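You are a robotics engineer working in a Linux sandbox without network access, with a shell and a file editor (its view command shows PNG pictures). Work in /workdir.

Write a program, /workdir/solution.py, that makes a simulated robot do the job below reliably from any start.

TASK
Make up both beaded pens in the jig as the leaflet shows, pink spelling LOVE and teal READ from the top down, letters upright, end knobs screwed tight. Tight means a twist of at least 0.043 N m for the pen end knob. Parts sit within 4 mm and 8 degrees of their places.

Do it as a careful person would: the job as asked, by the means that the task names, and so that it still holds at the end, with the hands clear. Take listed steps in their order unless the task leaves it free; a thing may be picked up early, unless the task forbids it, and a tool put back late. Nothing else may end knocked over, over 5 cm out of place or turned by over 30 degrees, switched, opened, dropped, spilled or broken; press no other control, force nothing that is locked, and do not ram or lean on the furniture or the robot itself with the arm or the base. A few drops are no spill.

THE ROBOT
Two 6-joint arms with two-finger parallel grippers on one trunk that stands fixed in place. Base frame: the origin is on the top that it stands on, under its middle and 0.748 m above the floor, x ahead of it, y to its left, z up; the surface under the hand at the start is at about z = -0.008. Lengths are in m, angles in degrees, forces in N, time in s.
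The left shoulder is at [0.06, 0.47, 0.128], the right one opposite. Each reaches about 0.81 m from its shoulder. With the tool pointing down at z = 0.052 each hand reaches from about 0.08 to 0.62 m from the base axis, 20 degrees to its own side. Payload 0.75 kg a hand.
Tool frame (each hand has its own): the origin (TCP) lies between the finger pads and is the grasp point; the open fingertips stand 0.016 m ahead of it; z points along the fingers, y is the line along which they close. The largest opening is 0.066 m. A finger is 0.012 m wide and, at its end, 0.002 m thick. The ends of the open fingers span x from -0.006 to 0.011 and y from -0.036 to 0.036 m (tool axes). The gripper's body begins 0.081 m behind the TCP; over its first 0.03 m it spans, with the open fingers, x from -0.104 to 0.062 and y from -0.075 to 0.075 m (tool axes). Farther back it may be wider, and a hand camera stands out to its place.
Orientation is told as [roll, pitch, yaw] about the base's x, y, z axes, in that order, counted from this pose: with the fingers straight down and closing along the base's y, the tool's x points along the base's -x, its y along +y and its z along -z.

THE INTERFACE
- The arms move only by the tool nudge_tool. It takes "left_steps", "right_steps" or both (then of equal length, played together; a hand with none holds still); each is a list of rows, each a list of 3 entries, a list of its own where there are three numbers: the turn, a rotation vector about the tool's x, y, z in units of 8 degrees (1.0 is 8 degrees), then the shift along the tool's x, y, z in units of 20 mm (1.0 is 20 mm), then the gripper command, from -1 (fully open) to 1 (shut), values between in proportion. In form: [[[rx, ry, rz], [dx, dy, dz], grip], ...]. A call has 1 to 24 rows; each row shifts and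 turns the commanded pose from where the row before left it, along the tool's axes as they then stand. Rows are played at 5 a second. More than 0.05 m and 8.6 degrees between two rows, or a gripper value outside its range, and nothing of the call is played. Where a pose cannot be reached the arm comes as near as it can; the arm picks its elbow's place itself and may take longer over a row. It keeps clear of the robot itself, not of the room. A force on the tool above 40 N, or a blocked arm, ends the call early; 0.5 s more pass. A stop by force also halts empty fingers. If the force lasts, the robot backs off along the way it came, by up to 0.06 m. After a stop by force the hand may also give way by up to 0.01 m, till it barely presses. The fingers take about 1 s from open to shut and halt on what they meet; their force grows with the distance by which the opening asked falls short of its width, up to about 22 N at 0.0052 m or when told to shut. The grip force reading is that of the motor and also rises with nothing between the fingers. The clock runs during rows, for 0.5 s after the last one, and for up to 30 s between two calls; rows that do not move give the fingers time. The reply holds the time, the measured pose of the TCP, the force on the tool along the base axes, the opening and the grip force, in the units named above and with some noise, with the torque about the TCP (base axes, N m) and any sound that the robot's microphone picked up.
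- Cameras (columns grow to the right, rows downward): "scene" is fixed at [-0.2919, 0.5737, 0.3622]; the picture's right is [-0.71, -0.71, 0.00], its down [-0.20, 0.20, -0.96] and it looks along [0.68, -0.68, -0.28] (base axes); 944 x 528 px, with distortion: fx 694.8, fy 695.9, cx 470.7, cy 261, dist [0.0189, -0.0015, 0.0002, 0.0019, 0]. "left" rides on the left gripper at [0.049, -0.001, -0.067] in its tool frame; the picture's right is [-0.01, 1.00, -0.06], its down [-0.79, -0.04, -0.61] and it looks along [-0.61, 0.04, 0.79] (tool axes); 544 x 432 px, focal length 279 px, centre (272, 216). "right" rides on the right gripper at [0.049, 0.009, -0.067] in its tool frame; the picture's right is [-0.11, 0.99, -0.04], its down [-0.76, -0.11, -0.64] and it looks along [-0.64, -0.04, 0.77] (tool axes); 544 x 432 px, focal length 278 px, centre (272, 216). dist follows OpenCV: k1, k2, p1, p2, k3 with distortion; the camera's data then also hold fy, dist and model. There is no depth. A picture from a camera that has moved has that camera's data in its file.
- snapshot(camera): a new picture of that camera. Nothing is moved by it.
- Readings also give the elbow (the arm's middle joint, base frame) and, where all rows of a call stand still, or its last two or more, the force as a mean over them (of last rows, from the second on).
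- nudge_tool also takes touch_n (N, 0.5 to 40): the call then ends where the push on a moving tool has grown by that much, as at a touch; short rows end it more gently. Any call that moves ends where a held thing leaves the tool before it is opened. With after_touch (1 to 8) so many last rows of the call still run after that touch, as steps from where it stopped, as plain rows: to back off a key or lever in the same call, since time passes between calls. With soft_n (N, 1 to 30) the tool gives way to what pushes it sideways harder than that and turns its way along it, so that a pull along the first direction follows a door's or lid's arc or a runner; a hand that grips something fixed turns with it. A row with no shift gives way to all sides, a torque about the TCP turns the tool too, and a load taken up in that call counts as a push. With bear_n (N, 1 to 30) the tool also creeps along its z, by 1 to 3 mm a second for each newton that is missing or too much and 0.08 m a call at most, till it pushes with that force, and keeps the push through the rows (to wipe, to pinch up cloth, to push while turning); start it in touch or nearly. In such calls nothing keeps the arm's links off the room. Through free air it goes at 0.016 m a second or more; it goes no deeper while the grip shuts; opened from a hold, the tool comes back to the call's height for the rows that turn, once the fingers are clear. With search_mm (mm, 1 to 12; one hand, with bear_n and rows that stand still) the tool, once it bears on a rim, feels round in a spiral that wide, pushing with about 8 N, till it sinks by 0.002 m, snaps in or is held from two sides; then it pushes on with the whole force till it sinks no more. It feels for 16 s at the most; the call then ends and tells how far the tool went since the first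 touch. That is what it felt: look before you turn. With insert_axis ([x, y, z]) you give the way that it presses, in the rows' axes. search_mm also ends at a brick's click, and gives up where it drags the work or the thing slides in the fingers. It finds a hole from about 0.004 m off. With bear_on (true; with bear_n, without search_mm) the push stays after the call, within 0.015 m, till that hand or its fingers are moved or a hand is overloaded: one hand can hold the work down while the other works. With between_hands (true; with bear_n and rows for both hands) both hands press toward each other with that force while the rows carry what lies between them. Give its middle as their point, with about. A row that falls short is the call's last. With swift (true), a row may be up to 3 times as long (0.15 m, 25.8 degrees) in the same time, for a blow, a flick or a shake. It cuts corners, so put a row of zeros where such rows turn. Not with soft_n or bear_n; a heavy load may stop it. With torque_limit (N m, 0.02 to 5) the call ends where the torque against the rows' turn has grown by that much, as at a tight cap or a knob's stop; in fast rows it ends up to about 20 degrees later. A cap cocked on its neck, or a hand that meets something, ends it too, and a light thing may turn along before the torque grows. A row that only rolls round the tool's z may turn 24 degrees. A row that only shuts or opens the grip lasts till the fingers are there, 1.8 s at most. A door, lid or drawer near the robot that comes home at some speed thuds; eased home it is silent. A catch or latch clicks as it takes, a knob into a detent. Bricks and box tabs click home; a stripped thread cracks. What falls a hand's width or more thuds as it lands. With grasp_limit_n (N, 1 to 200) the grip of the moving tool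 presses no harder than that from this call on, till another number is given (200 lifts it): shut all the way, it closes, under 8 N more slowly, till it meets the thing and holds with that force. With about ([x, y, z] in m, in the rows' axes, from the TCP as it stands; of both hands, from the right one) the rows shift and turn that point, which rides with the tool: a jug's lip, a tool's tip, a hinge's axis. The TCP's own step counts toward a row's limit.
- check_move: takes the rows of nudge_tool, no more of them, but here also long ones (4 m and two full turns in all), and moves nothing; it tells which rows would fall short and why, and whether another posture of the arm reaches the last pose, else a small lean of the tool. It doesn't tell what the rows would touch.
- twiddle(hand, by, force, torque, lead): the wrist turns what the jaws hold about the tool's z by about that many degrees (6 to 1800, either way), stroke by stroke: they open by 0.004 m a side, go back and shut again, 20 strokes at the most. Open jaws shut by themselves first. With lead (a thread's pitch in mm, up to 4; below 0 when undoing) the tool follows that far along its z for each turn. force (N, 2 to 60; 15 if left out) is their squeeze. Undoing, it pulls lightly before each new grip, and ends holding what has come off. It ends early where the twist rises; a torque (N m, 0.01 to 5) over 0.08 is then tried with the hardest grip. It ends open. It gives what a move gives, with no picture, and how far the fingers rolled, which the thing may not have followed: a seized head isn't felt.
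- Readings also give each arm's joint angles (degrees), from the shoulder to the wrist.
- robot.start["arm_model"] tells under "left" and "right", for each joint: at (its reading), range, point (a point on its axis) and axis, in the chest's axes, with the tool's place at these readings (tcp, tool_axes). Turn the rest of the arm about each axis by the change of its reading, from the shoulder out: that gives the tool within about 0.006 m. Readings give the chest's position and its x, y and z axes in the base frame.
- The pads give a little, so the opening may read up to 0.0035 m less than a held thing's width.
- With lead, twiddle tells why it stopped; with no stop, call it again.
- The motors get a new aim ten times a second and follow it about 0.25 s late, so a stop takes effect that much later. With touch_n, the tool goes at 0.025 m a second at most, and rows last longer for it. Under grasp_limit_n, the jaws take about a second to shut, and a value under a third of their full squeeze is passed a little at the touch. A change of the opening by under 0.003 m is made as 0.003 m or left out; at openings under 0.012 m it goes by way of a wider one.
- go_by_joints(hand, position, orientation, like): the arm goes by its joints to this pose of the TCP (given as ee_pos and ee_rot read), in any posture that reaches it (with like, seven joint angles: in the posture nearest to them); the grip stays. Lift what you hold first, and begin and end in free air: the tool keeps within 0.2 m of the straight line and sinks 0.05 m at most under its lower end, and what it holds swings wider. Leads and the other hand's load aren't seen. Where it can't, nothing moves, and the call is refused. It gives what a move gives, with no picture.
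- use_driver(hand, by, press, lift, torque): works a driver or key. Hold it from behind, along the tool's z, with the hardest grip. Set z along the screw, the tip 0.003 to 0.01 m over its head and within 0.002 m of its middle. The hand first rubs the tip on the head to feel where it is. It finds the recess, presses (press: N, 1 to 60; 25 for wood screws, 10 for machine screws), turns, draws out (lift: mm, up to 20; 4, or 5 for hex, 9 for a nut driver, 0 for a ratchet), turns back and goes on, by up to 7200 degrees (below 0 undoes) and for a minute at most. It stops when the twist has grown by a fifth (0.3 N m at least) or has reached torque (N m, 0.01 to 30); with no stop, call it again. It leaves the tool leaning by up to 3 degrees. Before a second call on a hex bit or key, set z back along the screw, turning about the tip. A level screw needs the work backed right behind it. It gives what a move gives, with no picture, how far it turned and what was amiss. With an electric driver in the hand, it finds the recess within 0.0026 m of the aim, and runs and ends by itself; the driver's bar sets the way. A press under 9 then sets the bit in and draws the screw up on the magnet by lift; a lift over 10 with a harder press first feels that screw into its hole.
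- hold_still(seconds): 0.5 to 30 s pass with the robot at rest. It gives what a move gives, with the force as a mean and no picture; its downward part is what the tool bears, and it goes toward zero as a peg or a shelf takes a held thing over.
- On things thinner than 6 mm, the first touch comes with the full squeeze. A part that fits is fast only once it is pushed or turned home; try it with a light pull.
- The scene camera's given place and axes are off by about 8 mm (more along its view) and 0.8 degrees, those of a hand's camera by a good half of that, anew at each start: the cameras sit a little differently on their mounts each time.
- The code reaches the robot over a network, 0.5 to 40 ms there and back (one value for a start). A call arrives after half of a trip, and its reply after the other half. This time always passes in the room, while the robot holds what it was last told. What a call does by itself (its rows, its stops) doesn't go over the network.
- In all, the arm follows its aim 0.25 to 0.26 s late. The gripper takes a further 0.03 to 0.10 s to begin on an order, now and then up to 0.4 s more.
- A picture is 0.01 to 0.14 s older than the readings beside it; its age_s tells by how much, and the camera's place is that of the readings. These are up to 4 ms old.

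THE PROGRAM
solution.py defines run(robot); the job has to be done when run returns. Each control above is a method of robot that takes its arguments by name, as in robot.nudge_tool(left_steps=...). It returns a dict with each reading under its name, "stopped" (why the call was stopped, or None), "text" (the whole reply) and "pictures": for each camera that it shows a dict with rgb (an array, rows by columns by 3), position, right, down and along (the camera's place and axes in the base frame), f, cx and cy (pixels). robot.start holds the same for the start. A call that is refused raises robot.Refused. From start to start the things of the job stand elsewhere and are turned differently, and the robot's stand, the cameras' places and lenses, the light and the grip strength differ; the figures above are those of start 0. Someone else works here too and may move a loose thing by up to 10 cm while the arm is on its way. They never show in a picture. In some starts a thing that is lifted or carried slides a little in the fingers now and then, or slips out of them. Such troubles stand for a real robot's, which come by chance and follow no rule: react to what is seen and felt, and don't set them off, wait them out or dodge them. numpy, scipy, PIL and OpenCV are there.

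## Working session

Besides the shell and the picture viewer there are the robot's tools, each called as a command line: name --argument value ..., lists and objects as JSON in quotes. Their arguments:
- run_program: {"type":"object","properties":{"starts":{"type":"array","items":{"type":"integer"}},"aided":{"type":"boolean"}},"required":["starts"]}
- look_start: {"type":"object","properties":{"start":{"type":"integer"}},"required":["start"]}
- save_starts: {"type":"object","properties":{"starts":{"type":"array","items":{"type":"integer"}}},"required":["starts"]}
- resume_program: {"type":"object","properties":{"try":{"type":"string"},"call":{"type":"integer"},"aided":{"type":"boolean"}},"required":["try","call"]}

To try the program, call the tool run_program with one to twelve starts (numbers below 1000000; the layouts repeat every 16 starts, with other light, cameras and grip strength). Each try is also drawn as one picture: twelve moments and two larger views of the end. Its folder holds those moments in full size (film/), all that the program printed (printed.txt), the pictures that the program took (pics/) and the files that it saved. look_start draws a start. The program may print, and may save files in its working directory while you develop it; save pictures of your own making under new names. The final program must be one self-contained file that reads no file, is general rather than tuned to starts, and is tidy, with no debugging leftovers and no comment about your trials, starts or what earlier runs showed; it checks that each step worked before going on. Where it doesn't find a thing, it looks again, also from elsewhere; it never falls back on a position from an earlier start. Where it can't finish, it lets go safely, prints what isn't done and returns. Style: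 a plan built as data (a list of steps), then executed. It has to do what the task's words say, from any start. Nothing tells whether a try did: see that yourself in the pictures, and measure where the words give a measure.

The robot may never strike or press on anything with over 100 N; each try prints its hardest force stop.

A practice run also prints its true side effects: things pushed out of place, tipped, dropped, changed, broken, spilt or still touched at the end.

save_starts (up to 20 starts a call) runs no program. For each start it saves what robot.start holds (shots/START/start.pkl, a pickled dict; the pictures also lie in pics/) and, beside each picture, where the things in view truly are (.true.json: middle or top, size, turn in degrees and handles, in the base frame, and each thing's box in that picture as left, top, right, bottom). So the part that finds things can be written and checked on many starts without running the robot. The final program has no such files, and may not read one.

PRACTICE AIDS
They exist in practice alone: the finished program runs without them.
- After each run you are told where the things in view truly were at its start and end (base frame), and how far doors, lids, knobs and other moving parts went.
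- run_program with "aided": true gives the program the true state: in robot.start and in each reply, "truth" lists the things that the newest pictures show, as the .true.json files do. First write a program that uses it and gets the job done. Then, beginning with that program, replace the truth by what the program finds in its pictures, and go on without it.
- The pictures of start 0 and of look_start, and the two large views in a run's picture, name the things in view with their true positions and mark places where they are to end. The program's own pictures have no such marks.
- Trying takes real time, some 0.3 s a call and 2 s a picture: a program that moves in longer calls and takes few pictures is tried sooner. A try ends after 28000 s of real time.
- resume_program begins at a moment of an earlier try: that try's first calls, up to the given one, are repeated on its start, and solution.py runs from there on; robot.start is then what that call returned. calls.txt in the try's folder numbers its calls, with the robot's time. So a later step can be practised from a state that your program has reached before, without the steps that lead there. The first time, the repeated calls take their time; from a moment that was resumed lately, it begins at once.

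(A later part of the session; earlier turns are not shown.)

View /workdir/v/a.png

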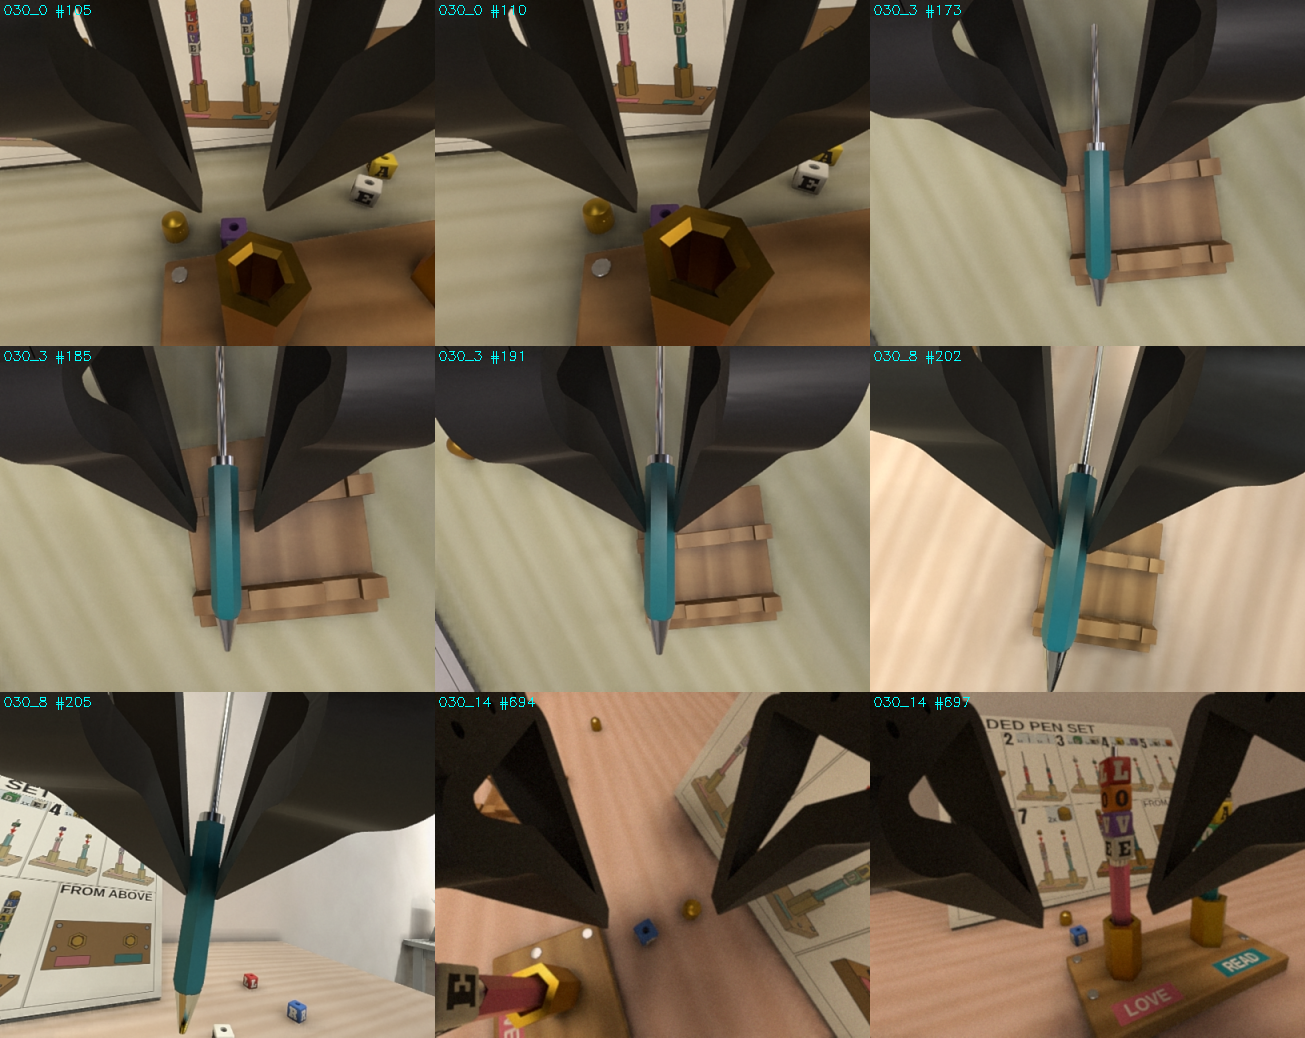

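```bash
cd /workdir && wc -l src/*.py && cat src/10_geom.py src/20_shapes.py
```

```text
  145 src/10_geom.py
  151 src/20_shapes.py
  201 src/30_vision.py
  262 src/35_parts.py
   41 src/37_rod.py
  192 src/40_arm.py
  104 src/50_calib.py
  200 src/60_bench.py
  164 src/65_table.py
  266 src/70_hands.py
  250 src/80_job.py
 1976 total
"""Makes up two beaded pens in their jig.

The hand cameras are first set against the fingers and the jig, which tells where the
soft arms truly are. A plan of steps (barrels, beads, knobs) is then carried out; each
step looks for its part, watches it in the fingers and checks its own result.
"""
import itertools
from dataclasses import dataclass, replace
from functools import lru_cache

import cv2
import numpy as np
from numpy.linalg import inv, norm
from scipy.ndimage import binary_erosion, binary_fill_holes
from scipy.optimize import least_squares
from scipy.spatial.transform import Rotation

MM = 0.001
DEG = np.pi / 180
EX, EY, EZ = np.eye(3)


class Trouble(Exception):
    """Something did not work; the step in hand may be tried again."""


# ---------------------------------------------------------------- geometry

def unit(v):
    return v / np.maximum(norm(v, axis=-1, keepdims=True), 1e-12)


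def wrap(angle, period=2 * np.pi):
    return (angle + period / 2) % period - period / 2


def angle_between(a, b):
    return np.arccos(np.clip(unit(a) @ unit(b), -1, 1))


def turn(axis, angle):
    """Pose(s) turned about the coordinate axis 'x', 'y' or 'z'."""
    i, j = {"x": (1, 2), "y": (2, 0), "z": (0, 1)}[axis]
    pose = np.zeros(np.shape(angle) + (4, 4)) + np.eye(4)
    pose[..., i, i] = pose[..., j, j] = np.cos(angle)
    pose[..., j, i] = np.sin(angle)
    pose[..., i, j] = -pose[..., j, i]
    return pose


def shift(offset):
    pose = np.eye(4)
    pose[:3, 3] = offset
    return pose


def screw(six):
    """Pose from a shift and a rotation vector."""
    pose = shift(six[:3])
    pose[:3, :3] = cv2.Rodrigues(np.array(six[3:6], float))[0]
    return pose


def scaled(factor):
    return np.diag([factor, factor, factor, 1.0])


def carry(pose, points):
    return points @ pose[:3, :3].T + pose[:3, 3]


def rotvec(pose):
    return Rotation.from_matrix(pose[:3, :3]).as_rotvec()


def pose_error(goal, pose):
    """Shift and rotation vector, in base axes, that lead from pose to goal."""
    return np.r_[goal[:3, 3] - pose[:3, 3], rotvec(goal @ inv(pose))]


def frame(origin, z_axis, x_hint):
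    pose = shift(origin)
    z_axis = unit(z_axis)
    y_axis = unit(np.cross(z_axis, x_hint))
    pose[:3, :3] = np.c_[np.cross(y_axis, z_axis), y_axis, z_axis]
    return pose


def heading_of(vector):
    return np.arctan2(vector[1], vector[0])


# ---------------------------------------------------------------- the arms' build

SIDE = {"left": 1, "right": -1}
UPPER_ARM = np.array([0.05955, 0, 0.3])
FOREARM = 0.3
WRIST_TO_TCP = 0.1997
JOINT_RANGE = DEG * np.array([[-150, -85, 24, -165, 14, -168], [150, 67, 165, 165, 121, 168]])
TIPS = np.array([0.003, 0, 0.016])     # the middle between the fingertips, tool frame


def shoulder(hand):
    return np.array([0.06, 0.47 * SIDE[hand], 0.128])


def links(hand, q):
    """Poses of the shoulder, elbow, wrist and TCP for joint angles (..., 6)."""
    q = np.moveaxis(q, -1, 0)
    s = -SIDE[hand]
    upper = shift(shoulder(hand)) @ turn("z", s * q[0]) @ turn("y", q[1])
    elbow = upper @ shift(UPPER_ARM) @ turn("y", q[2])
    wrist = elbow @ shift(FOREARM * EZ) @ turn("z", s * q[3]) @ turn("y", q[4])
    return upper, elbow, wrist, wrist @ turn("z", s * q[5]) @ shift(WRIST_TO_TCP * EZ)


def forward(hand, q):
    return links(hand, q)[3]


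def inverse(hand, pose):
    """Joint angles for a TCP pose; beyond reach they are those of a straight elbow."""
    s = -SIDE[hand]
    wrist = pose[:3, 3] - WRIST_TO_TCP * pose[:3, 2] - shoulder(hand)
    upper, crank = norm(UPPER_ARM), np.arctan2(UPPER_ARM[0], UPPER_ARM[2])
    cosine = (wrist @ wrist - upper ** 2 - FOREARM ** 2) / (2 * upper * FOREARM)
    bend = np.arccos(np.clip(cosine, -1, 1))
    dip = (np.arctan2(norm(wrist[:2]), wrist[2])
           - np.arctan2(FOREARM * np.sin(bend), upper + FOREARM * np.cos(bend)))
    rest = (turn("z", heading_of(wrist)) @ turn("y", dip + bend)).T @ pose
    return np.array([s * heading_of(wrist), dip - crank, bend + crank,
                     s * heading_of(rest[:2, 2]), np.arccos(np.clip(rest[2, 2], -1, 1)),
                     s * np.arctan2(rest[2, 1], -rest[2, 0])])


def joint_room(q):
    """How far the joints stay inside their working range; negative outside it."""
    return min(np.min(q - JOINT_RANGE[0]), np.min(JOINT_RANGE[1] - q))


def hand_pose(tips, heading, lean=0.0):
    """Tool pose with the fingertips at a point, pointing down and leaning toward a heading."""
    return shift(tips) @ turn("z", heading) @ turn("y", np.pi - lean) @ shift(-TIPS)


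# ---------------------------------------------------------------- shapes
# Sizes are nominal: the whole set is larger or smaller by one factor, measured on the jig.

SOCKET_Y = {"pink": 42 * MM, "teal": -42 * MM}
SOCKET_TOP = 55.3 * MM
SOCKET_RADIUS = 13.8 * MM
PLATE = MM * np.array([[-41.4, -79.3, 0], [33.0, 79.3, 13.5]])
BEAD_EDGE, BEAD_HOLE = 14.6 * MM, 2.68 * MM
KNOB_RADIUS, KNOB_HEIGHT = 7.55 * MM, 17 * MM
ROD_RADIUS = 2 * MM
PEN_REST = 10 * MM                             # the rest that the barrels lie on
PEN_SEAT = 65 * MM                             # a seated barrel's middle, above the table
PEN_TOP = 178 * MM                             # a finished pen's top, above the table
COLLAR_END, ROD_END = 37.5 * MM, 104 * MM      # along a pen from its barrel's middle
LABEL_X, LABEL_HALF = -30.85 * MM, MM * np.array([6.95, 22.85])


def rectangle(low, high):
    return np.array([[low[0], low[1]], [high[0], low[1]], [high[0], high[1]], [low[0], high[1]]])


def polygon(radius, corners, centre=(0, 0)):
    angles = np.arange(corners) * 2 * np.pi / corners
    return np.c_[np.cos(angles), np.sin(angles)] * radius + centre


def prism_corners(outline, bottom, top):
    return np.array([[*point, z] for point in outline for z in (bottom, top)])


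def sides_of(outline):
    """Start, end and outward normal of each side of an anticlockwise polygon."""
    return [(a, b, unit(np.array([b[1] - a[1], a[0] - b[0], 0])))
            for a, b in zip(outline, np.roll(outline, -1, 0))]


def level_edges(outline, z, faces):
    """Edges round a polygon; faces(normal) gives the normals of the faces that meet there."""
    return [([*a, z], [*b, z], *faces(normal)) for a, b, normal in sides_of(outline)]


def upright_edges(outline, bottom, top):
    sides = sides_of(outline)
    return [([*a, bottom], [*a, top], normal, sides[i - 1][2])
            for i, (a, _, normal) in enumerate(sides)]


class Faceted:
    """A shape of straight edges, each given by its ends and the normals of its two faces."""

    def __init__(self, edges, step, margin=0.0, creases=1.0):
        rows = []
        for a, b, first, second in np.array(edges, float):
            count = max(1, round(norm(b - a) / step))
            for t in margin + (1 - 2 * margin) * (np.arange(count) + 0.5) / count:
                rows.append([a + t * (b - a), unit(b - a), first, second])
        self.points, self.tangents, self.first, self.second = np.swapaxes(rows, 0, 1)
        self.creases = creases

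    def outline(self, eye):
        """Edge points seen from eye: places, tangents, outward (on the rim) and weights."""
        sight = unit(eye - self.points)
        facing = np.c_[(sight * self.first).sum(1), (sight * self.second).sum(1)]
        rim = facing.min(1) < 0
        weight = np.where(rim, 1.0, self.creases) * (facing.max(1) > 0.12)
        return self.points, self.tangents, (self.first + self.second) * rim[:, None], weight


class Convex:
    """A convex shape given by its corners, with edges that may be seen on its faces."""

    def __init__(self, corners, count, markings=None):
        self.corners, self.count, self.markings = corners, count, markings
        self.middle = corners.mean(0)

    def outline(self, eye):
        seen = carry(inv(frame(eye, self.middle - eye, np.array([0.5, 0.7, 0.2]))), self.corners)
        flat = seen[:, :2] / seen[:, 2:]
        loop = cv2.convexHull(np.float32(1000 * flat), returnPoints=False).ravel()
        loop = np.r_[loop, loop[0]]
        run = np.r_[0, np.cumsum(norm(np.diff(flat[loop], axis=0), axis=1))]
        at = np.interp((np.arange(self.count) + 0.5) / self.count * run[-1], run, range(len(run)))
        first, second = self.corners[loop[at.astype(int)]], self.corners[loop[at.astype(int) + 1]]
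        points = first + (second - first) * (at % 1)[:, None]
        outward = unit(np.cross(second - first, points - eye))
        rim = (points, np.cross(outward, unit(points - eye)), outward, np.ones(self.count))
        if self.markings is None:
            return rim
        return tuple(np.concatenate(pair) for pair in zip(rim, self.markings.outline(eye)))


def turned(profile, corners=24):
    """Corners of a shape turned about z from a profile of (radius, height) in mm."""
    return MM * np.vstack([np.c_[polygon(radius, corners), np.full(corners, height)]
                           for radius, height in profile])


def bead_shape(edge=BEAD_EDGE, rounding=0.9 * MM, hole=BEAD_HOLE):
    """A cube with rounded edges and a hole along z, about its middle."""
    signs = np.array(list(itertools.product((1, -1), repeat=3)))
    corner = edge / 2 + rounding * (unit(np.maximum(signs[:-1], 0)) - 1)
    mouths = [side for up in (1, -1) for side in
              level_edges(polygon(hole, 14), up * edge / 2, lambda n: (up * EZ, up * EZ))]
    return Convex((signs[:, None] * corner).reshape(-1, 3), 48, Faceted(mouths, 1.0))


def finger_shape(side):
    """The edges by which a finger's end stands out in its own camera."""
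    near, tip, tip_in, tip_far, far = MM * np.array(
        [[14.3, 14.99, -14], [8.3, 1.73, 16], [8.3, -0.06, 16], [-1.53, -0.06, 16.1],
         [-12.39, 2.97, -14]]) * [1, side, 1]
    toward_camera = unit(np.array([0.55, 0, -0.8]))
    edges = [(a, b, toward_camera + 0.1 * outward, 0.1 * outward - toward_camera)
             for a, b, outward in ((near, tip, EX + side * EY), (tip_in, tip_far, -side * EY),
                                   (tip_far, far, -side * EY))]
    return Faceted(edges, 2 * MM, margin=0.06)


def finger_hulls(width):
    """Convex pieces (corner points, tool frame) that cover both fingers."""
    sections = MM * np.array([
        [[8.4, -0.1, 16], [8.4, 1.8, 16], [-1.6, -0.1, 16.1], [-1.6, 1.8, 16]],
        [[17.6, 4.5, -30], [17.6, 22.1, -30], [-18.2, 4.5, -30], [-18.2, 22, -30]],
        [[31, 6, -48], [31, 28, -48], [-29, 7, -58], [-29, 28, -58]]])
    return [(np.vstack(sections[i:i + 2]) + width / 2 * EY) * [1, side, 1]
            for side in (1, -1) for i in (0, 1)]


def socket_shape():
    outer = polygon(SOCKET_RADIUS, 6)
    edges = (level_edges(outer, SOCKET_TOP, lambda n: (EZ, n))
             + level_edges(outer, PLATE[1, 2], lambda n: (n, -EZ))
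             + upright_edges(outer, PLATE[1, 2], SOCKET_TOP)
             + level_edges(polygon(9.4 * MM, 6), SOCKET_TOP, lambda n: (EZ, EZ)))
    return Faceted(edges, 3 * MM, margin=0.1, creases=0.6)


BEAD = bead_shape()
KNOB = Convex(turned([(7.2, -8.5), (7.55, -8), (7.55, 4), (6.6, 6), (4.2, 7.7), (1.5, 8.5)]), 48)
BARREL = Convex(turned([(5.3, -34), (7, -30), (7, 33)], 6), 90)
FINGERS = {side: finger_shape(side) for side in (1, -1)}
SOCKET = socket_shape()
SOCKET_HULL = prism_corners(polygon(SOCKET_RADIUS, 6), PLATE[1, 2], SOCKET_TOP)
PLATE_HULL = prism_corners(rectangle(*PLATE), *PLATE[:, 2])
PLATE_SHAPE = Faceted(level_edges(rectangle(*PLATE), PLATE[1, 2], lambda n: (EZ, n))
                      + level_edges(rectangle(*PLATE), 0, lambda n: (n, -EZ)),
                      4 * MM, margin=0.04, creases=0)
LABEL = Faceted(level_edges(rectangle(-LABEL_HALF, LABEL_HALF), PLATE[1, 2],
                            lambda n: (EZ + 0.01 * n, 0.01 * n - EZ)), 3 * MM, margin=0.05)
```

```bash
cd /workdir && cat src/30_vision.py
```

```text
# ---------------------------------------------------------------- pictures

# Hue (degrees), its tolerance and the least saturation of each paint, after white balance.
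PAINTS = {"pink": (335, 18, 0.22), "teal": (186, 22, 0.2), "red": (355, 15, 0.38),
          "orange": (26, 10, 0.45), "yellow": (50, 12, 0.42), "green": (133, 26, 0.24),
          "blue": (217, 16, 0.33), "purple": (273, 30, 0.22), "gold": (42, 17, 0.38)}


def sample(image, pixels, how=cv2.INTER_LINEAR):
    pixels = pixels.astype(np.float32)
    if pixels.ndim == 2:
        return sample(image, pixels[None], how)[0]
    return cv2.remap(image, pixels[..., 0], pixels[..., 1], how)


class View:
    """A hand camera's picture with the posture that it was taken in."""

    def __init__(self, picture, arm):
        self.arm, self.q, self.width = arm, arm.q.copy(), arm.width
        self.focal = picture["f"]
        self.centre = np.array([picture["cx"], picture["cy"]]) - 0.5
        self.raw = np.array(picture["rgb"], np.uint8)

    @property
    def rgb(self):
        return cv2.GaussianBlur(np.float32(self.raw), (0, 0), 0.6)

    @property
    @lru_cache(4)
    def slopes(self):
        return [cv2.Scharr(self.rgb, -1, *order, scale=1 / 32) for order in ((1, 0), (0, 1))]

    @property
    def pose(self):
        return self.arm.pose_at(self.q) @ self.arm.mount

    def project(self, points):
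        """Pixels of points given in the camera's frame."""
        return points[..., :2] / np.maximum(points[..., 2:], 2 * MM) * self.focal + self.centre

    def pixels(self, points):
        return self.project(carry(inv(self.pose), points))

    def on_level(self, pixels, z):
        """Where the rays through these pixels meet a level plane."""
        pose = self.pose
        flat = (np.asarray(pixels, float) - self.centre) / self.focal
        rays = np.concatenate([flat, np.ones_like(flat[..., :1])], -1) @ pose[:3, :3].T
        return pose[:3, 3] + rays * (z - pose[2, 3]) / np.minimum(rays[..., 2:], -1e-3)

    def covered(self, hulls, margin=2):
        """Mask of what convex bodies (corner points, camera frame) cover."""
        mask = np.zeros(self.raw.shape[:2], np.uint8)
        for corners in hulls:
            if corners[:, 2].min() > 0:
                hull = cv2.convexHull(np.int32(np.round(self.project(corners))))
                cv2.fillConvexPoly(mask, hull, 1)
        return cv2.dilate(mask, np.ones((2 * margin + 1,) * 2, np.uint8)) > 0

    def clear(self, hulls=(), margin=2):
        """Mask of what neither the own fingers nor these bodies (base frame) hide."""
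        own = [carry(inv(self.arm.mount), hull) for hull in finger_hulls(self.width)]
        to_camera = inv(self.pose)
        mask = ~self.covered(own + [carry(to_camera, hull) for hull in hulls], margin)
        mask[:2] = mask[-2:] = mask[:, :2] = mask[:, -2:] = False
        return mask.astype(np.float32)

    @lru_cache(2)
    def hsv(self):
        balanced = cv2.transform(self.rgb, np.diag(self.arm.balance / 255))
        return cv2.split(cv2.cvtColor(balanced, cv2.COLOR_RGB2HSV))

    @lru_cache(12)
    def marks(self, paint):
        """How much each pixel looks like a letter or a hole within that paint, from 0 to 1."""
        hue, saturation, value = self.hsv()
        if paint != "white":
            value = value * saturation * np.maximum(np.cos((hue - PAINTS[paint][0]) * DEG), 0)
        broadest = 15 if paint == "white" else 21
        ground = cv2.morphologyEx(value, cv2.MORPH_CLOSE, np.ones((broadest, broadest)))
        return np.clip(1.5 * (ground - value) / (ground + 0.01), 0, 1).astype(np.float32)

    @lru_cache(24)
    def tint(self, paint):
        """How much each pixel looks like that paint, from 0 to 1."""
        hue, saturation, value = self.hsv()
        bright = value / np.percentile(value[::4, ::4], 70)
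        if paint == "black":
            like = np.clip(1.5 - 1.5 * bright, 0, 1)
        elif paint == "white":
            like = np.clip((0.4 - saturation) / 0.12, 0, 1) * np.clip(5 * bright - 1.7, 0, 1)
        else:
            middle, tolerance, least = PAINTS[paint]
            if paint == "gold":
                ground = (saturation * np.cos((hue - middle) * DEG))[self.clear() > 0]
                least += 0.5 * max(np.median(ground[::7]), 0)
            astray = 180 - abs(180 - abs(hue - middle))
            like = (np.clip(2 - 1.5 * astray / tolerance, 0, 1)
                    * np.clip(0.5 + (saturation - least) / 0.16, 0, 1) * (value > 0.1))
            if paint == "gold":
                like = np.maximum(like, binary_erosion(binary_fill_holes(like > 0.4)))
        return like.astype(np.float32)


def patches(mask, least):
    """Pixel lists (column, row) of the connected patches of a mask."""
    count, labels, stats, _ = cv2.connectedComponentsWithStats(mask.astype(np.uint8))
    return [np.argwhere(labels == i)[:, ::-1] for i in range(1, count)
            if stats[i, cv2.CC_STAT_AREA] >= least]


# ---------------------------------------------------------------- fitting shapes to pictures

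@dataclass
class Sight:
    """A shape in a picture, with the mask of where it can be seen and its paint."""
    view: View
    shape: object
    clear: np.ndarray
    paint: str = None

    def match(self, pose, reach):
        """Seeks the picture's edges within reach (pixels) across the shape's edges."""
        view = self.view
        points, tangents, outward, weight = self.shape.outline(inv(pose)[:3, 3])
        pixels = view.project(carry(pose, points))
        seen = (weight > 0) & (sample(self.clear, pixels) > 0.99)
        if not seen.any():
            return None
        points, pixels, outward, weight = points[seen], pixels[seen], outward[seen], weight[seen]
        along = view.project(carry(pose, points + 1e-4 * tangents[seen])) - pixels
        across = unit(along[:, ::-1] * [1, -1])
        out = view.project(carry(pose, points + 1e-4 * unit(outward))) - pixels
        across *= np.where((across * out).sum(1) < 0, -1, 1)[:, None]

        offsets = np.arange(-reach - 0.5, reach + 0.6, 0.5)
        probes = pixels[:, None] + across[:, None] * offsets[:, None]
        slope = sum(sample(image, probes, cv2.INTER_CUBIC) * across[:, None, i:i + 1]
                    for i, image in enumerate(view.slopes))
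        strength = norm(slope, axis=-1)
        before, here, after = strength[:, :-2], strength[:, 1:-1], strength[:, 2:]
        probes = probes[:, 1:-1]
        peak = (here > before) & (here >= after) & (sample(self.clear, probes) > 0.5)
        bend = np.minimum(before - 2 * here + after, -1e-6)
        gaps = np.where(peak, offsets[1:-1] + 0.25 * (before - after) / bend, 0)
        score = peak * np.sqrt(here) * np.exp(-(gaps / reach) ** 2)
        if self.paint:
            tint, step = view.tint(self.paint), 1.5 * across[:, None]
            fall = sample(tint, probes - step) - sample(tint, probes + step)
            score *= np.where(outward.any(1)[:, None], np.clip(0.25 + fall, 0.05, 1), 1)
        best = np.arange(len(points)), score.argmax(1)
        trust = np.clip((here[best] * peak[best] - 2.5) / 6, 0, 1)
        return points, across, gaps[best], weight, trust


@dataclass
class Fit:
    x: np.ndarray
    spread: np.ndarray      # standard deviation of each number of x
    found: np.ndarray       # for each sight, how many edge points lie on an edge of the picture
    sought: np.ndarray      # and how many were looked for

    def share(self, sights=slice(None)):
        return np.sum(self.found[sights]) / max(np.sum(self.sought[sights]), 6)


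def fit_shapes(sights, poses, guess, sigma, reaches, prior=None):
    """Finds the numbers x at which each sight's shape, at poses(x), lies on its picture.

    poses(x) lists the shapes' poses in their cameras' frames. x starts at guess and is
    held to prior within about sigma; reaches are the search widths of the rounds.
    """
    x = np.array(guess, float)
    prior = x.copy() if prior is None else prior
    sigma = np.asarray(sigma, float)
    found, sought = np.zeros((2, len(sights)))
    for reach in reaches:
        base = np.array(poses(x))
        change = np.array([poses(x + step) for step in np.diag(1e-3 * sigma)]) - base
        normal, pull = np.eye(len(x)), (prior - x) / sigma
        for i, sight in enumerate(sights):
            matched = sight.match(base[i], reach)
            if matched is None:
                found[i] = sought[i] = 0
                continue
            points, across, gaps, weight, trust = matched
            seen = carry(base[i], points)
            lever = np.c_[across, -(across * seen[:, :2]).sum(1) / seen[:, 2]]
            lever *= 1e3 * sight.view.focal / seen[:, 2:]
            outer = lever[:, :, None] * np.c_[points, np.ones(len(points))][:, None]
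            jacobian = outer.reshape(-1, 12) @ change[:, i, :3].reshape(-1, 12).T
            noise = 0.25 * reach
            firm = weight * trust / (1 + (gaps / noise) ** 2) / (1.5 * noise) ** 2
            normal += jacobian.T @ (jacobian * firm[:, None])
            pull += jacobian.T @ (firm * gaps)
            found[i], sought[i] = weight @ (trust * np.exp(-gaps ** 2)), weight.sum()
        x += sigma * np.linalg.solve(normal, pull)
    return Fit(x, sigma * np.sqrt(np.diag(inv(normal))), found, sought)
```

```bash
cd /workdir && cat src/35_parts.py src/37_rod.py
```

```text
# ---------------------------------------------------------------- recognising the parts

LETTERING = """
+#########+.....  .....++++++.....  .#######++#####.  .++++++++++++++.
+#########+.....  ....########....  +#######++#####+  .##############.
+#########+.....  ...##########...  +#######++#####+  .##############.
.+########+.....  ..#####++#####..  .#######.+#####.  ..+####+...+###.
..+#####........  .+####...+####+.  ..#####+..+###..  ...####+....###.
..+#####........  .+####....####+.  ..+####+..+###..  ...####+....###.
..+#####........  .#####....#####.  ..+#####..###+..  ..+#####++......
..+#####........  .####+....#####.  ...#####..###...  ...#######......
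..+#####....+++.  .####+....#####.  ...#####..###...  ...#######......
..+#####...+###+  .#####....#####.  ...+####++##+...  ..+#####+...+++.
..+#####...+###+  .+####....####+.  ...+####+###+...  ...####+....###.
..+#####...####+  .+####+..+####+.  ....########....  ..+####+....###.
.##############+  ..#####++#####..  ....########....  ..+#####++++###.
+##############+  ..+##########...  ....+######+....  .##############.
.##############+  ...+########....  .....######+....  .##############.
.##############.  .....++++++.....  .....######.....  .+############+.

+###########....  ...#######+.....  .##########+....
+############+..  ...########.....  +###########+...
+#############..  ...########+....  +############+..
.######+######..  ...+#######+....  .#############+.
..#####..#####..  ....+#++####....  ..#####..######.
..#####..+####..  ....##+.####....  ..#####..+#####.
..#####++#####..  ....##..####+...  ..#####...#####+
..###########...  ...+##..####+...  ..#####...#####+
..###########...  ...+##++#####...  ..#####...#####+
..###########+..  ...##########...  ..#####...#####+
..#####.+####+..  ..+###+++####+..  ..#####..+#####.
..####+..####+..  ..+##....####+..  ..#####..######.
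.######+.######.  .+###+..+#####+.  .#############+.
.#######.######+  .#####..#######.  +#############..
.#######.+#####.  .#####..#######.  +###########+...
.######+..+####.  .+####..#######.  .#########++....
"""
GLYPHS = {letter: np.float32([[".+#".index(sign) / 2 for sign in row.split()[i]]
                              for row in block.splitlines()])
          for letters, block in zip(("LOVE", "RAD"), LETTERING.strip().split("\n\n"))
          for i, letter in enumerate(letters)}
BLACK_LETTERS = "EAO"
LETTER_FACES = [frame(BEAD_EDGE / 2 * n, n, np.cross(EZ, n)) for n in (EX, EY, -EX, -EY)]


@dataclass(frozen=True)
class Kind:
    form: str
    paint: str
    letter: str = ""

    def __str__(self):
        return " ".join(filter(None, (self.paint, self.letter, self.form)))

    @property
    def shape(self):
        return {"bead": BEAD, "knob": KNOB, "barrel": BARREL}[self.form]

    def prints(self):
        """What is not in the part's paint: square pictures, each with the frame of its face."""
        hole = cv2.circle(np.zeros((31, 31), np.float32), (15, 15), 5, 1.0, -1)
        if self.form != "bead":
            return [(hole, frame(-KNOB_HEIGHT / 2 * EZ, -EZ, EX))] * (self.form == "knob")
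        return ([(hole, frame(BEAD_EDGE / 2 * n, n, EX)) for n in (EZ, -EZ)]
                + [(np.pad(GLYPHS[self.letter], 4), face) for face in LETTER_FACES])


def sketch(view, kind, pose):
    """How a part would look: the corner of its window, its silhouette and its print there."""
    seen = inv(view.pose) @ pose
    pixels = view.project(carry(seen, kind.shape.corners))
    border = 3 + int(0.1 * np.ptp(pixels, axis=0).min())
    corner = np.floor(pixels.min(0)).astype(int) - border
    size = np.minimum(np.ceil(pixels.max(0)).astype(int) + border + 1 - corner, 500)
    body = np.zeros(size[::-1], np.uint8)
    cv2.fillConvexPoly(body, cv2.convexHull(np.int32(16 * (pixels - corner))), 255, cv2.LINE_AA, 4)
    ink = np.zeros(size[::-1], np.float32)
    square = rectangle((-0.5, -0.5), (0.5, 0.5))
    for picture, face in kind.prints():
        face = seen @ face
        if unit(face[:3, 2]) @ unit(face[:3, 3]) < -0.15:
            quad = view.project(carry(face, BEAD_EDGE * np.c_[square, np.zeros(4)])) - corner
            warp = cv2.getPerspectiveTransform(
                np.float32((square * [1, -1] + 0.5) * len(picture) - 0.5), np.float32(quad))
            ink += cv2.warpPerspective(picture, warp, tuple(size))
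    return corner, np.float32(body / 255), cv2.GaussianBlur(ink, (0, 0), 0.8)


def window(image, corner, size):
    return cv2.warpAffine(image, np.c_[np.eye(2), -corner], tuple(size), flags=cv2.INTER_NEAREST)


def correlation(seen, shown, expected, region):
    """Correlation of a pattern with what a picture shows of its region, for every shift."""
    def total(picture, pattern):
        return cv2.matchTemplate(shown * picture, region * pattern, cv2.TM_CCORR)

    area = np.maximum(total(1, 1), 1)
    mean_seen, mean_expected = total(seen, 1) / area, total(1, expected) / area
    together = total(seen, expected) / area - mean_seen * mean_expected
    spread = (np.maximum(total(seen ** 2, 1) / area - mean_seen ** 2, 0.015)
              * np.maximum(total(1, expected ** 2) / area - mean_expected ** 2, 0.025))
    return together / np.sqrt(spread) * np.minimum(1, 2 * area / (region.sum() + 1))


def likeness(view, kind, pose, clear, reach=0):
    """How well the picture agrees with a part shifted by up to reach pixels, and that shift."""
    corner, body, ink = sketch(view, kind, pose)
    images = clear, view.tint(kind.paint), view.marks(kind.paint)
    shown, paint, marks = (window(image, corner - reach, np.add(body.shape[::-1], 2 * reach))
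                           for image in images)
    rim = 5 + 2 * (min(body.shape) // 14)
    scores = []
    if kind.paint != "white":
        scores.append(correlation(paint, shown, body - 0.6 * ink,
                                  cv2.dilate(body, np.ones((rim, rim)))))
    if kind.form == "bead":
        scores.append(correlation(marks, shown, ink, cv2.erode(body, np.ones((3, 3)))))
    _, best, _, place = cv2.minMaxLoc(np.mean(scores, 0))
    return best, np.array(place) - reach


def reading(scenes, kind, pose):
    """How well the faces of a bead show its letter, the right way up for this pose."""
    grid = (np.dstack(np.meshgrid(range(48), range(47, -1, -1), 23.5)) - 23.5) * BEAD_EDGE / 48
    glyph = np.pad(cv2.resize(GLYPHS[kind.letter], (32, 32)), 3)
    glyph *= -1 if kind.letter in BLACK_LETTERS else 1
    marks, weights = [0.5], [1.0]
    for (view, clear), face in itertools.product(scenes, pose @ LETTER_FACES):
        pixels = view.pixels(carry(face, grid))
        if (angle_between(face[:3, 2], view.pose[:3, 3] - face[:3, 3]) < 70 * DEG
                and sample(clear, pixels[6:-6, 6:-6]).mean() > 0.9):
            sides = norm(pixels[[0, -1], [-1, 0]] - pixels[0, 0], axis=1) + 1
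            expected = cv2.GaussianBlur(glyph, (0, 0), 40 / sides[0], sigmaY=40 / sides[1])
            seen = np.float32(sample(view.raw, pixels, cv2.INTER_CUBIC).mean(2))
            marks.append(cv2.matchTemplate(seen, expected, cv2.TM_CCOEFF_NORMED).max())
            weights.append(sides.min() ** 2)
    return np.average(marks, weights=weights)


def match_part(view, kind, poses, clear, within, level=True):
    """The best of some poses of a part, each moved by up to a distance, and its likeness.

    A part is moved on its level, or else at its distance from the camera.
    """
    camera, results = view.pose, []
    for pose in poses:
        seen = carry(inv(camera), pose[:3, 3])
        if seen[2] < 0.03 or abs(seen[:2]).max() > 1.2 * seen[2]:
            continue
        score, step = likeness(view, kind, pose, clear, int(within * view.focal / seen[2]) + 1)
        moved = pose.copy()
        moved[:3, 3] = (view.on_level(view.project(seen) + step, pose[2, 3]) if level else
                        carry(camera, seen + np.r_[step * seen[2] / view.focal, 0]))
        results.append((score, moved))
    return max(results, key=lambda result: result[0], default=(0.0, poses[0]))


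def fit_pose(sights, pose, sigma, axes=np.eye(4), reaches=(4, 3, 2, 2), prior=None):
    """Sets shapes that share a pose onto their edges, starting from that pose.

    sigma tells how far it may shift (mm) from prior along these axes and turn (degrees).
    """
    cameras = [inv(sight.view.pose) for sight in sights]
    pivot = frame(pose[:3, 3], axes[:3, 2], axes[:3, 0])
    rest = inv(pivot) @ pose
    offset = np.zeros(3) if prior is None else carry(inv(pivot), prior[:3, 3])
    fit = fit_shapes(sights, lambda x: [camera @ pivot @ screw(x) @ rest for camera in cameras],
                     np.zeros(6), np.repeat([MM, DEG], 3) * sigma, reaches, np.r_[offset, 0, 0, 0])
    return pivot @ screw(fit.x) @ rest, fit


def sight_of(view, kind, clear):
    return Sight(view, kind.shape, clear, None if kind.paint == "white" else kind.paint)


def lying(kind, place, heading, tilt, level, size):
    """The pose of a part that rests on a level with its axis tilted toward a heading."""
    pose = turn("z", heading) @ turn("y", tilt) @ turn("z", 90 * DEG) @ scaled(size)
    return shift([*place[:2], level - carry(pose, kind.shape.corners)[:, 2].min()]) @ pose


def tilt_of(pose):
    return angle_between(pose[:3, 2], EZ)


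def on_side(pose):
    return 45 * DEG < tilt_of(pose) < 135 * DEG


def ways_to_lie(kind, place, level, size, tilts=(0, 90, 180), step=15):
    for tilt in tilts:
        for heading in range(0, 360 if tilt == 90 else 90 if kind.form == "bead" else 1, step):
            yield lying(kind, place, heading * DEG, tilt * DEG, level, size)


def fitting_colours(view, kind, pose, clear):
    """From 0 to 1: whether a part's plain surface shows its paint, with bare table round it."""
    corner, body, ink = sketch(view, kind, pose)

    def share(paint, region):
        region = region * window(clear, corner, body.shape[::-1]) > 0.8
        return (window(view.tint(paint), corner, body.shape[::-1])[region].sum() + 2) / (region.sum() + 2)

    return (min(1, share(kind.paint, cv2.erode(body - ink, np.ones((2, 2)))) / 0.6)
            * min(1, 0.7 + 0.5 * share("white", 1 - cv2.dilate(body, np.ones((5, 5))))))


def judge(view, kind, poses, clear, within):
    """The best of some poses of a part on the table, with a mark from 0 to 1."""
    score, pose = match_part(view, kind, poses, clear, within)
    return score and score * fitting_colours(view, kind, pose, clear), pose


def glimpses(view, kind, clear, level, size, tilts):
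    """Likeness and rough pose of what may be parts of a kind in a view of the table."""
    mask = np.uint8((view.marks if kind.paint == "white" else view.tint)(kind.paint) * clear > 0.45)
    mask = cv2.morphologyEx(mask, cv2.MORPH_CLOSE, np.ones((5, 5), np.uint8))
    for patch in patches(mask, 10):
        points = view.on_level(patch, level + 8 * MM)
        middle = points.mean(0)
        breadth = np.sqrt(len(patch)) * carry(inv(view.pose), middle)[2] / view.focal
        if not (-0.02 < middle[0] < 0.57 and abs(middle[1]) < 0.66
                and norm(middle - view.pose[:3, 3]) < 0.42
                and breadth > (3 if kind.paint == "white" else 8) * MM):
            continue
        if kind.form == "barrel":
            along = np.linalg.svd(points - middle, full_matrices=False)[2][0]
            poses = [lying(kind, middle, heading_of(along), 90 * DEG, level, size)]
        elif breadth < 30 * MM:
            poses = list(ways_to_lie(kind, middle, level, size, tilts, 30))
        else:
            continue
        score, pose = judge(view, kind, poses, clear, 7 * MM)
        if score > 0.45:
            yield score, pose


def showing(scenes, kind, pose):
    """The scenes that have a good view of a part at this pose."""
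    return [(view, clear) for view, clear in scenes
            if sample(clear, view.pixels(carry(pose, kind.shape.corners))).mean() > 0.7
            and norm(pose[:3, 3] - view.pose[:3, 3]) < 0.42]


def sightings(scenes, kind, level, size, tilts=(0,)):
    """Marks and poses, best first, of what looks like a kind of part in all views that show it.

    Each scene is a view with the mask of where the table is seen in it.
    """
    levels = (level + PEN_REST, level) if kind.form == "barrel" else (level,)
    guesses = [guess for view, clear in scenes for level in levels
               for guess in glimpses(view, kind, clear, level, size, tilts)]
    results = []
    for _, pose in sorted(guesses, key=lambda guess: -guess[0]):
        if all(norm(pose[:3, 3] - other[:3, 3]) > 9 * MM for _, other in results):
            marks = [judge(view, kind, [pose], clear, 3 * MM)[0]
                     for view, clear in showing(scenes, kind, pose)]
            results.append((np.mean(marks) if marks else 0.4, pose))
    return sorted(results, key=lambda result: -result[0])


# ---------------------------------------------------------------- a pen's bright rod

def rod_evidence(view, clear, ends, axes, length):
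    """How clearly a view shows the outline of the last stretch of each of some rods.

    The rods are given by their ends and their axes, whose length is the size of the set.
    """
    eye = view.pose[:3, 3]
    domes = ends - ROD_RADIUS * axes
    side = unit(np.cross(axes, domes - eye))[:, None]
    up = unit(np.cross(domes - eye, side[:, 0]))[:, None]
    stem = domes[:, None] - np.linspace(0, length, 14)[:, None] * axes[:, None]
    arc = np.linspace(-70, 70, 6)[:, None] * DEG
    stretches = (stem, side), (stem, -side), (domes[:, None], np.cos(arc) * up + np.sin(arc) * side)

    def edge(pixels, outward):
        across, down = (sample(slope, pixels) for slope in view.slopes)
        normal = norm(across * outward[..., :1] + down * outward[..., 1:], axis=-1)
        strength = np.maximum(1.5 * normal - 0.5 * np.hypot(*norm([across, down], axis=-1)), 0)
        return strength / (strength + 7) * sample(clear, pixels)

    marks = []
    for middles, outward in stretches:
        rim = view.pixels(middles + ROD_RADIUS * norm(axes[0]) * outward)
        outward = unit(rim - view.pixels(middles))
        marks.append(np.mean(edge(rim, outward) - 0.5 * edge(rim + 2.5 * outward, outward), 1))
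    return (np.sum(marks, 0) + np.min(marks, 0)) / 4


def find_rod_end(scenes, pen, length, within):
    """Where the rod ends of a pen that has about this pose, and how clearly it is seen there."""
    pivot, guess = carry(pen, np.outer([-25 * MM, ROD_END], EZ))
    for reach, step in ((within, 0.5 * MM), (np.full(3, 0.5 * MM), 0.1 * MM)):
        grid = np.meshgrid(*(np.arange(-far, far + step / 2, step) for far in reach))
        ends = guess + np.stack(grid, -1).reshape(-1, 3)
        marks = np.mean([rod_evidence(view, clear, ends, norm(pen[:3, 2]) * unit(ends - pivot), length)
                         for view, clear in scenes], 0)
        guess = ends[marks.argmax()]
    return guess, marks.max()
```

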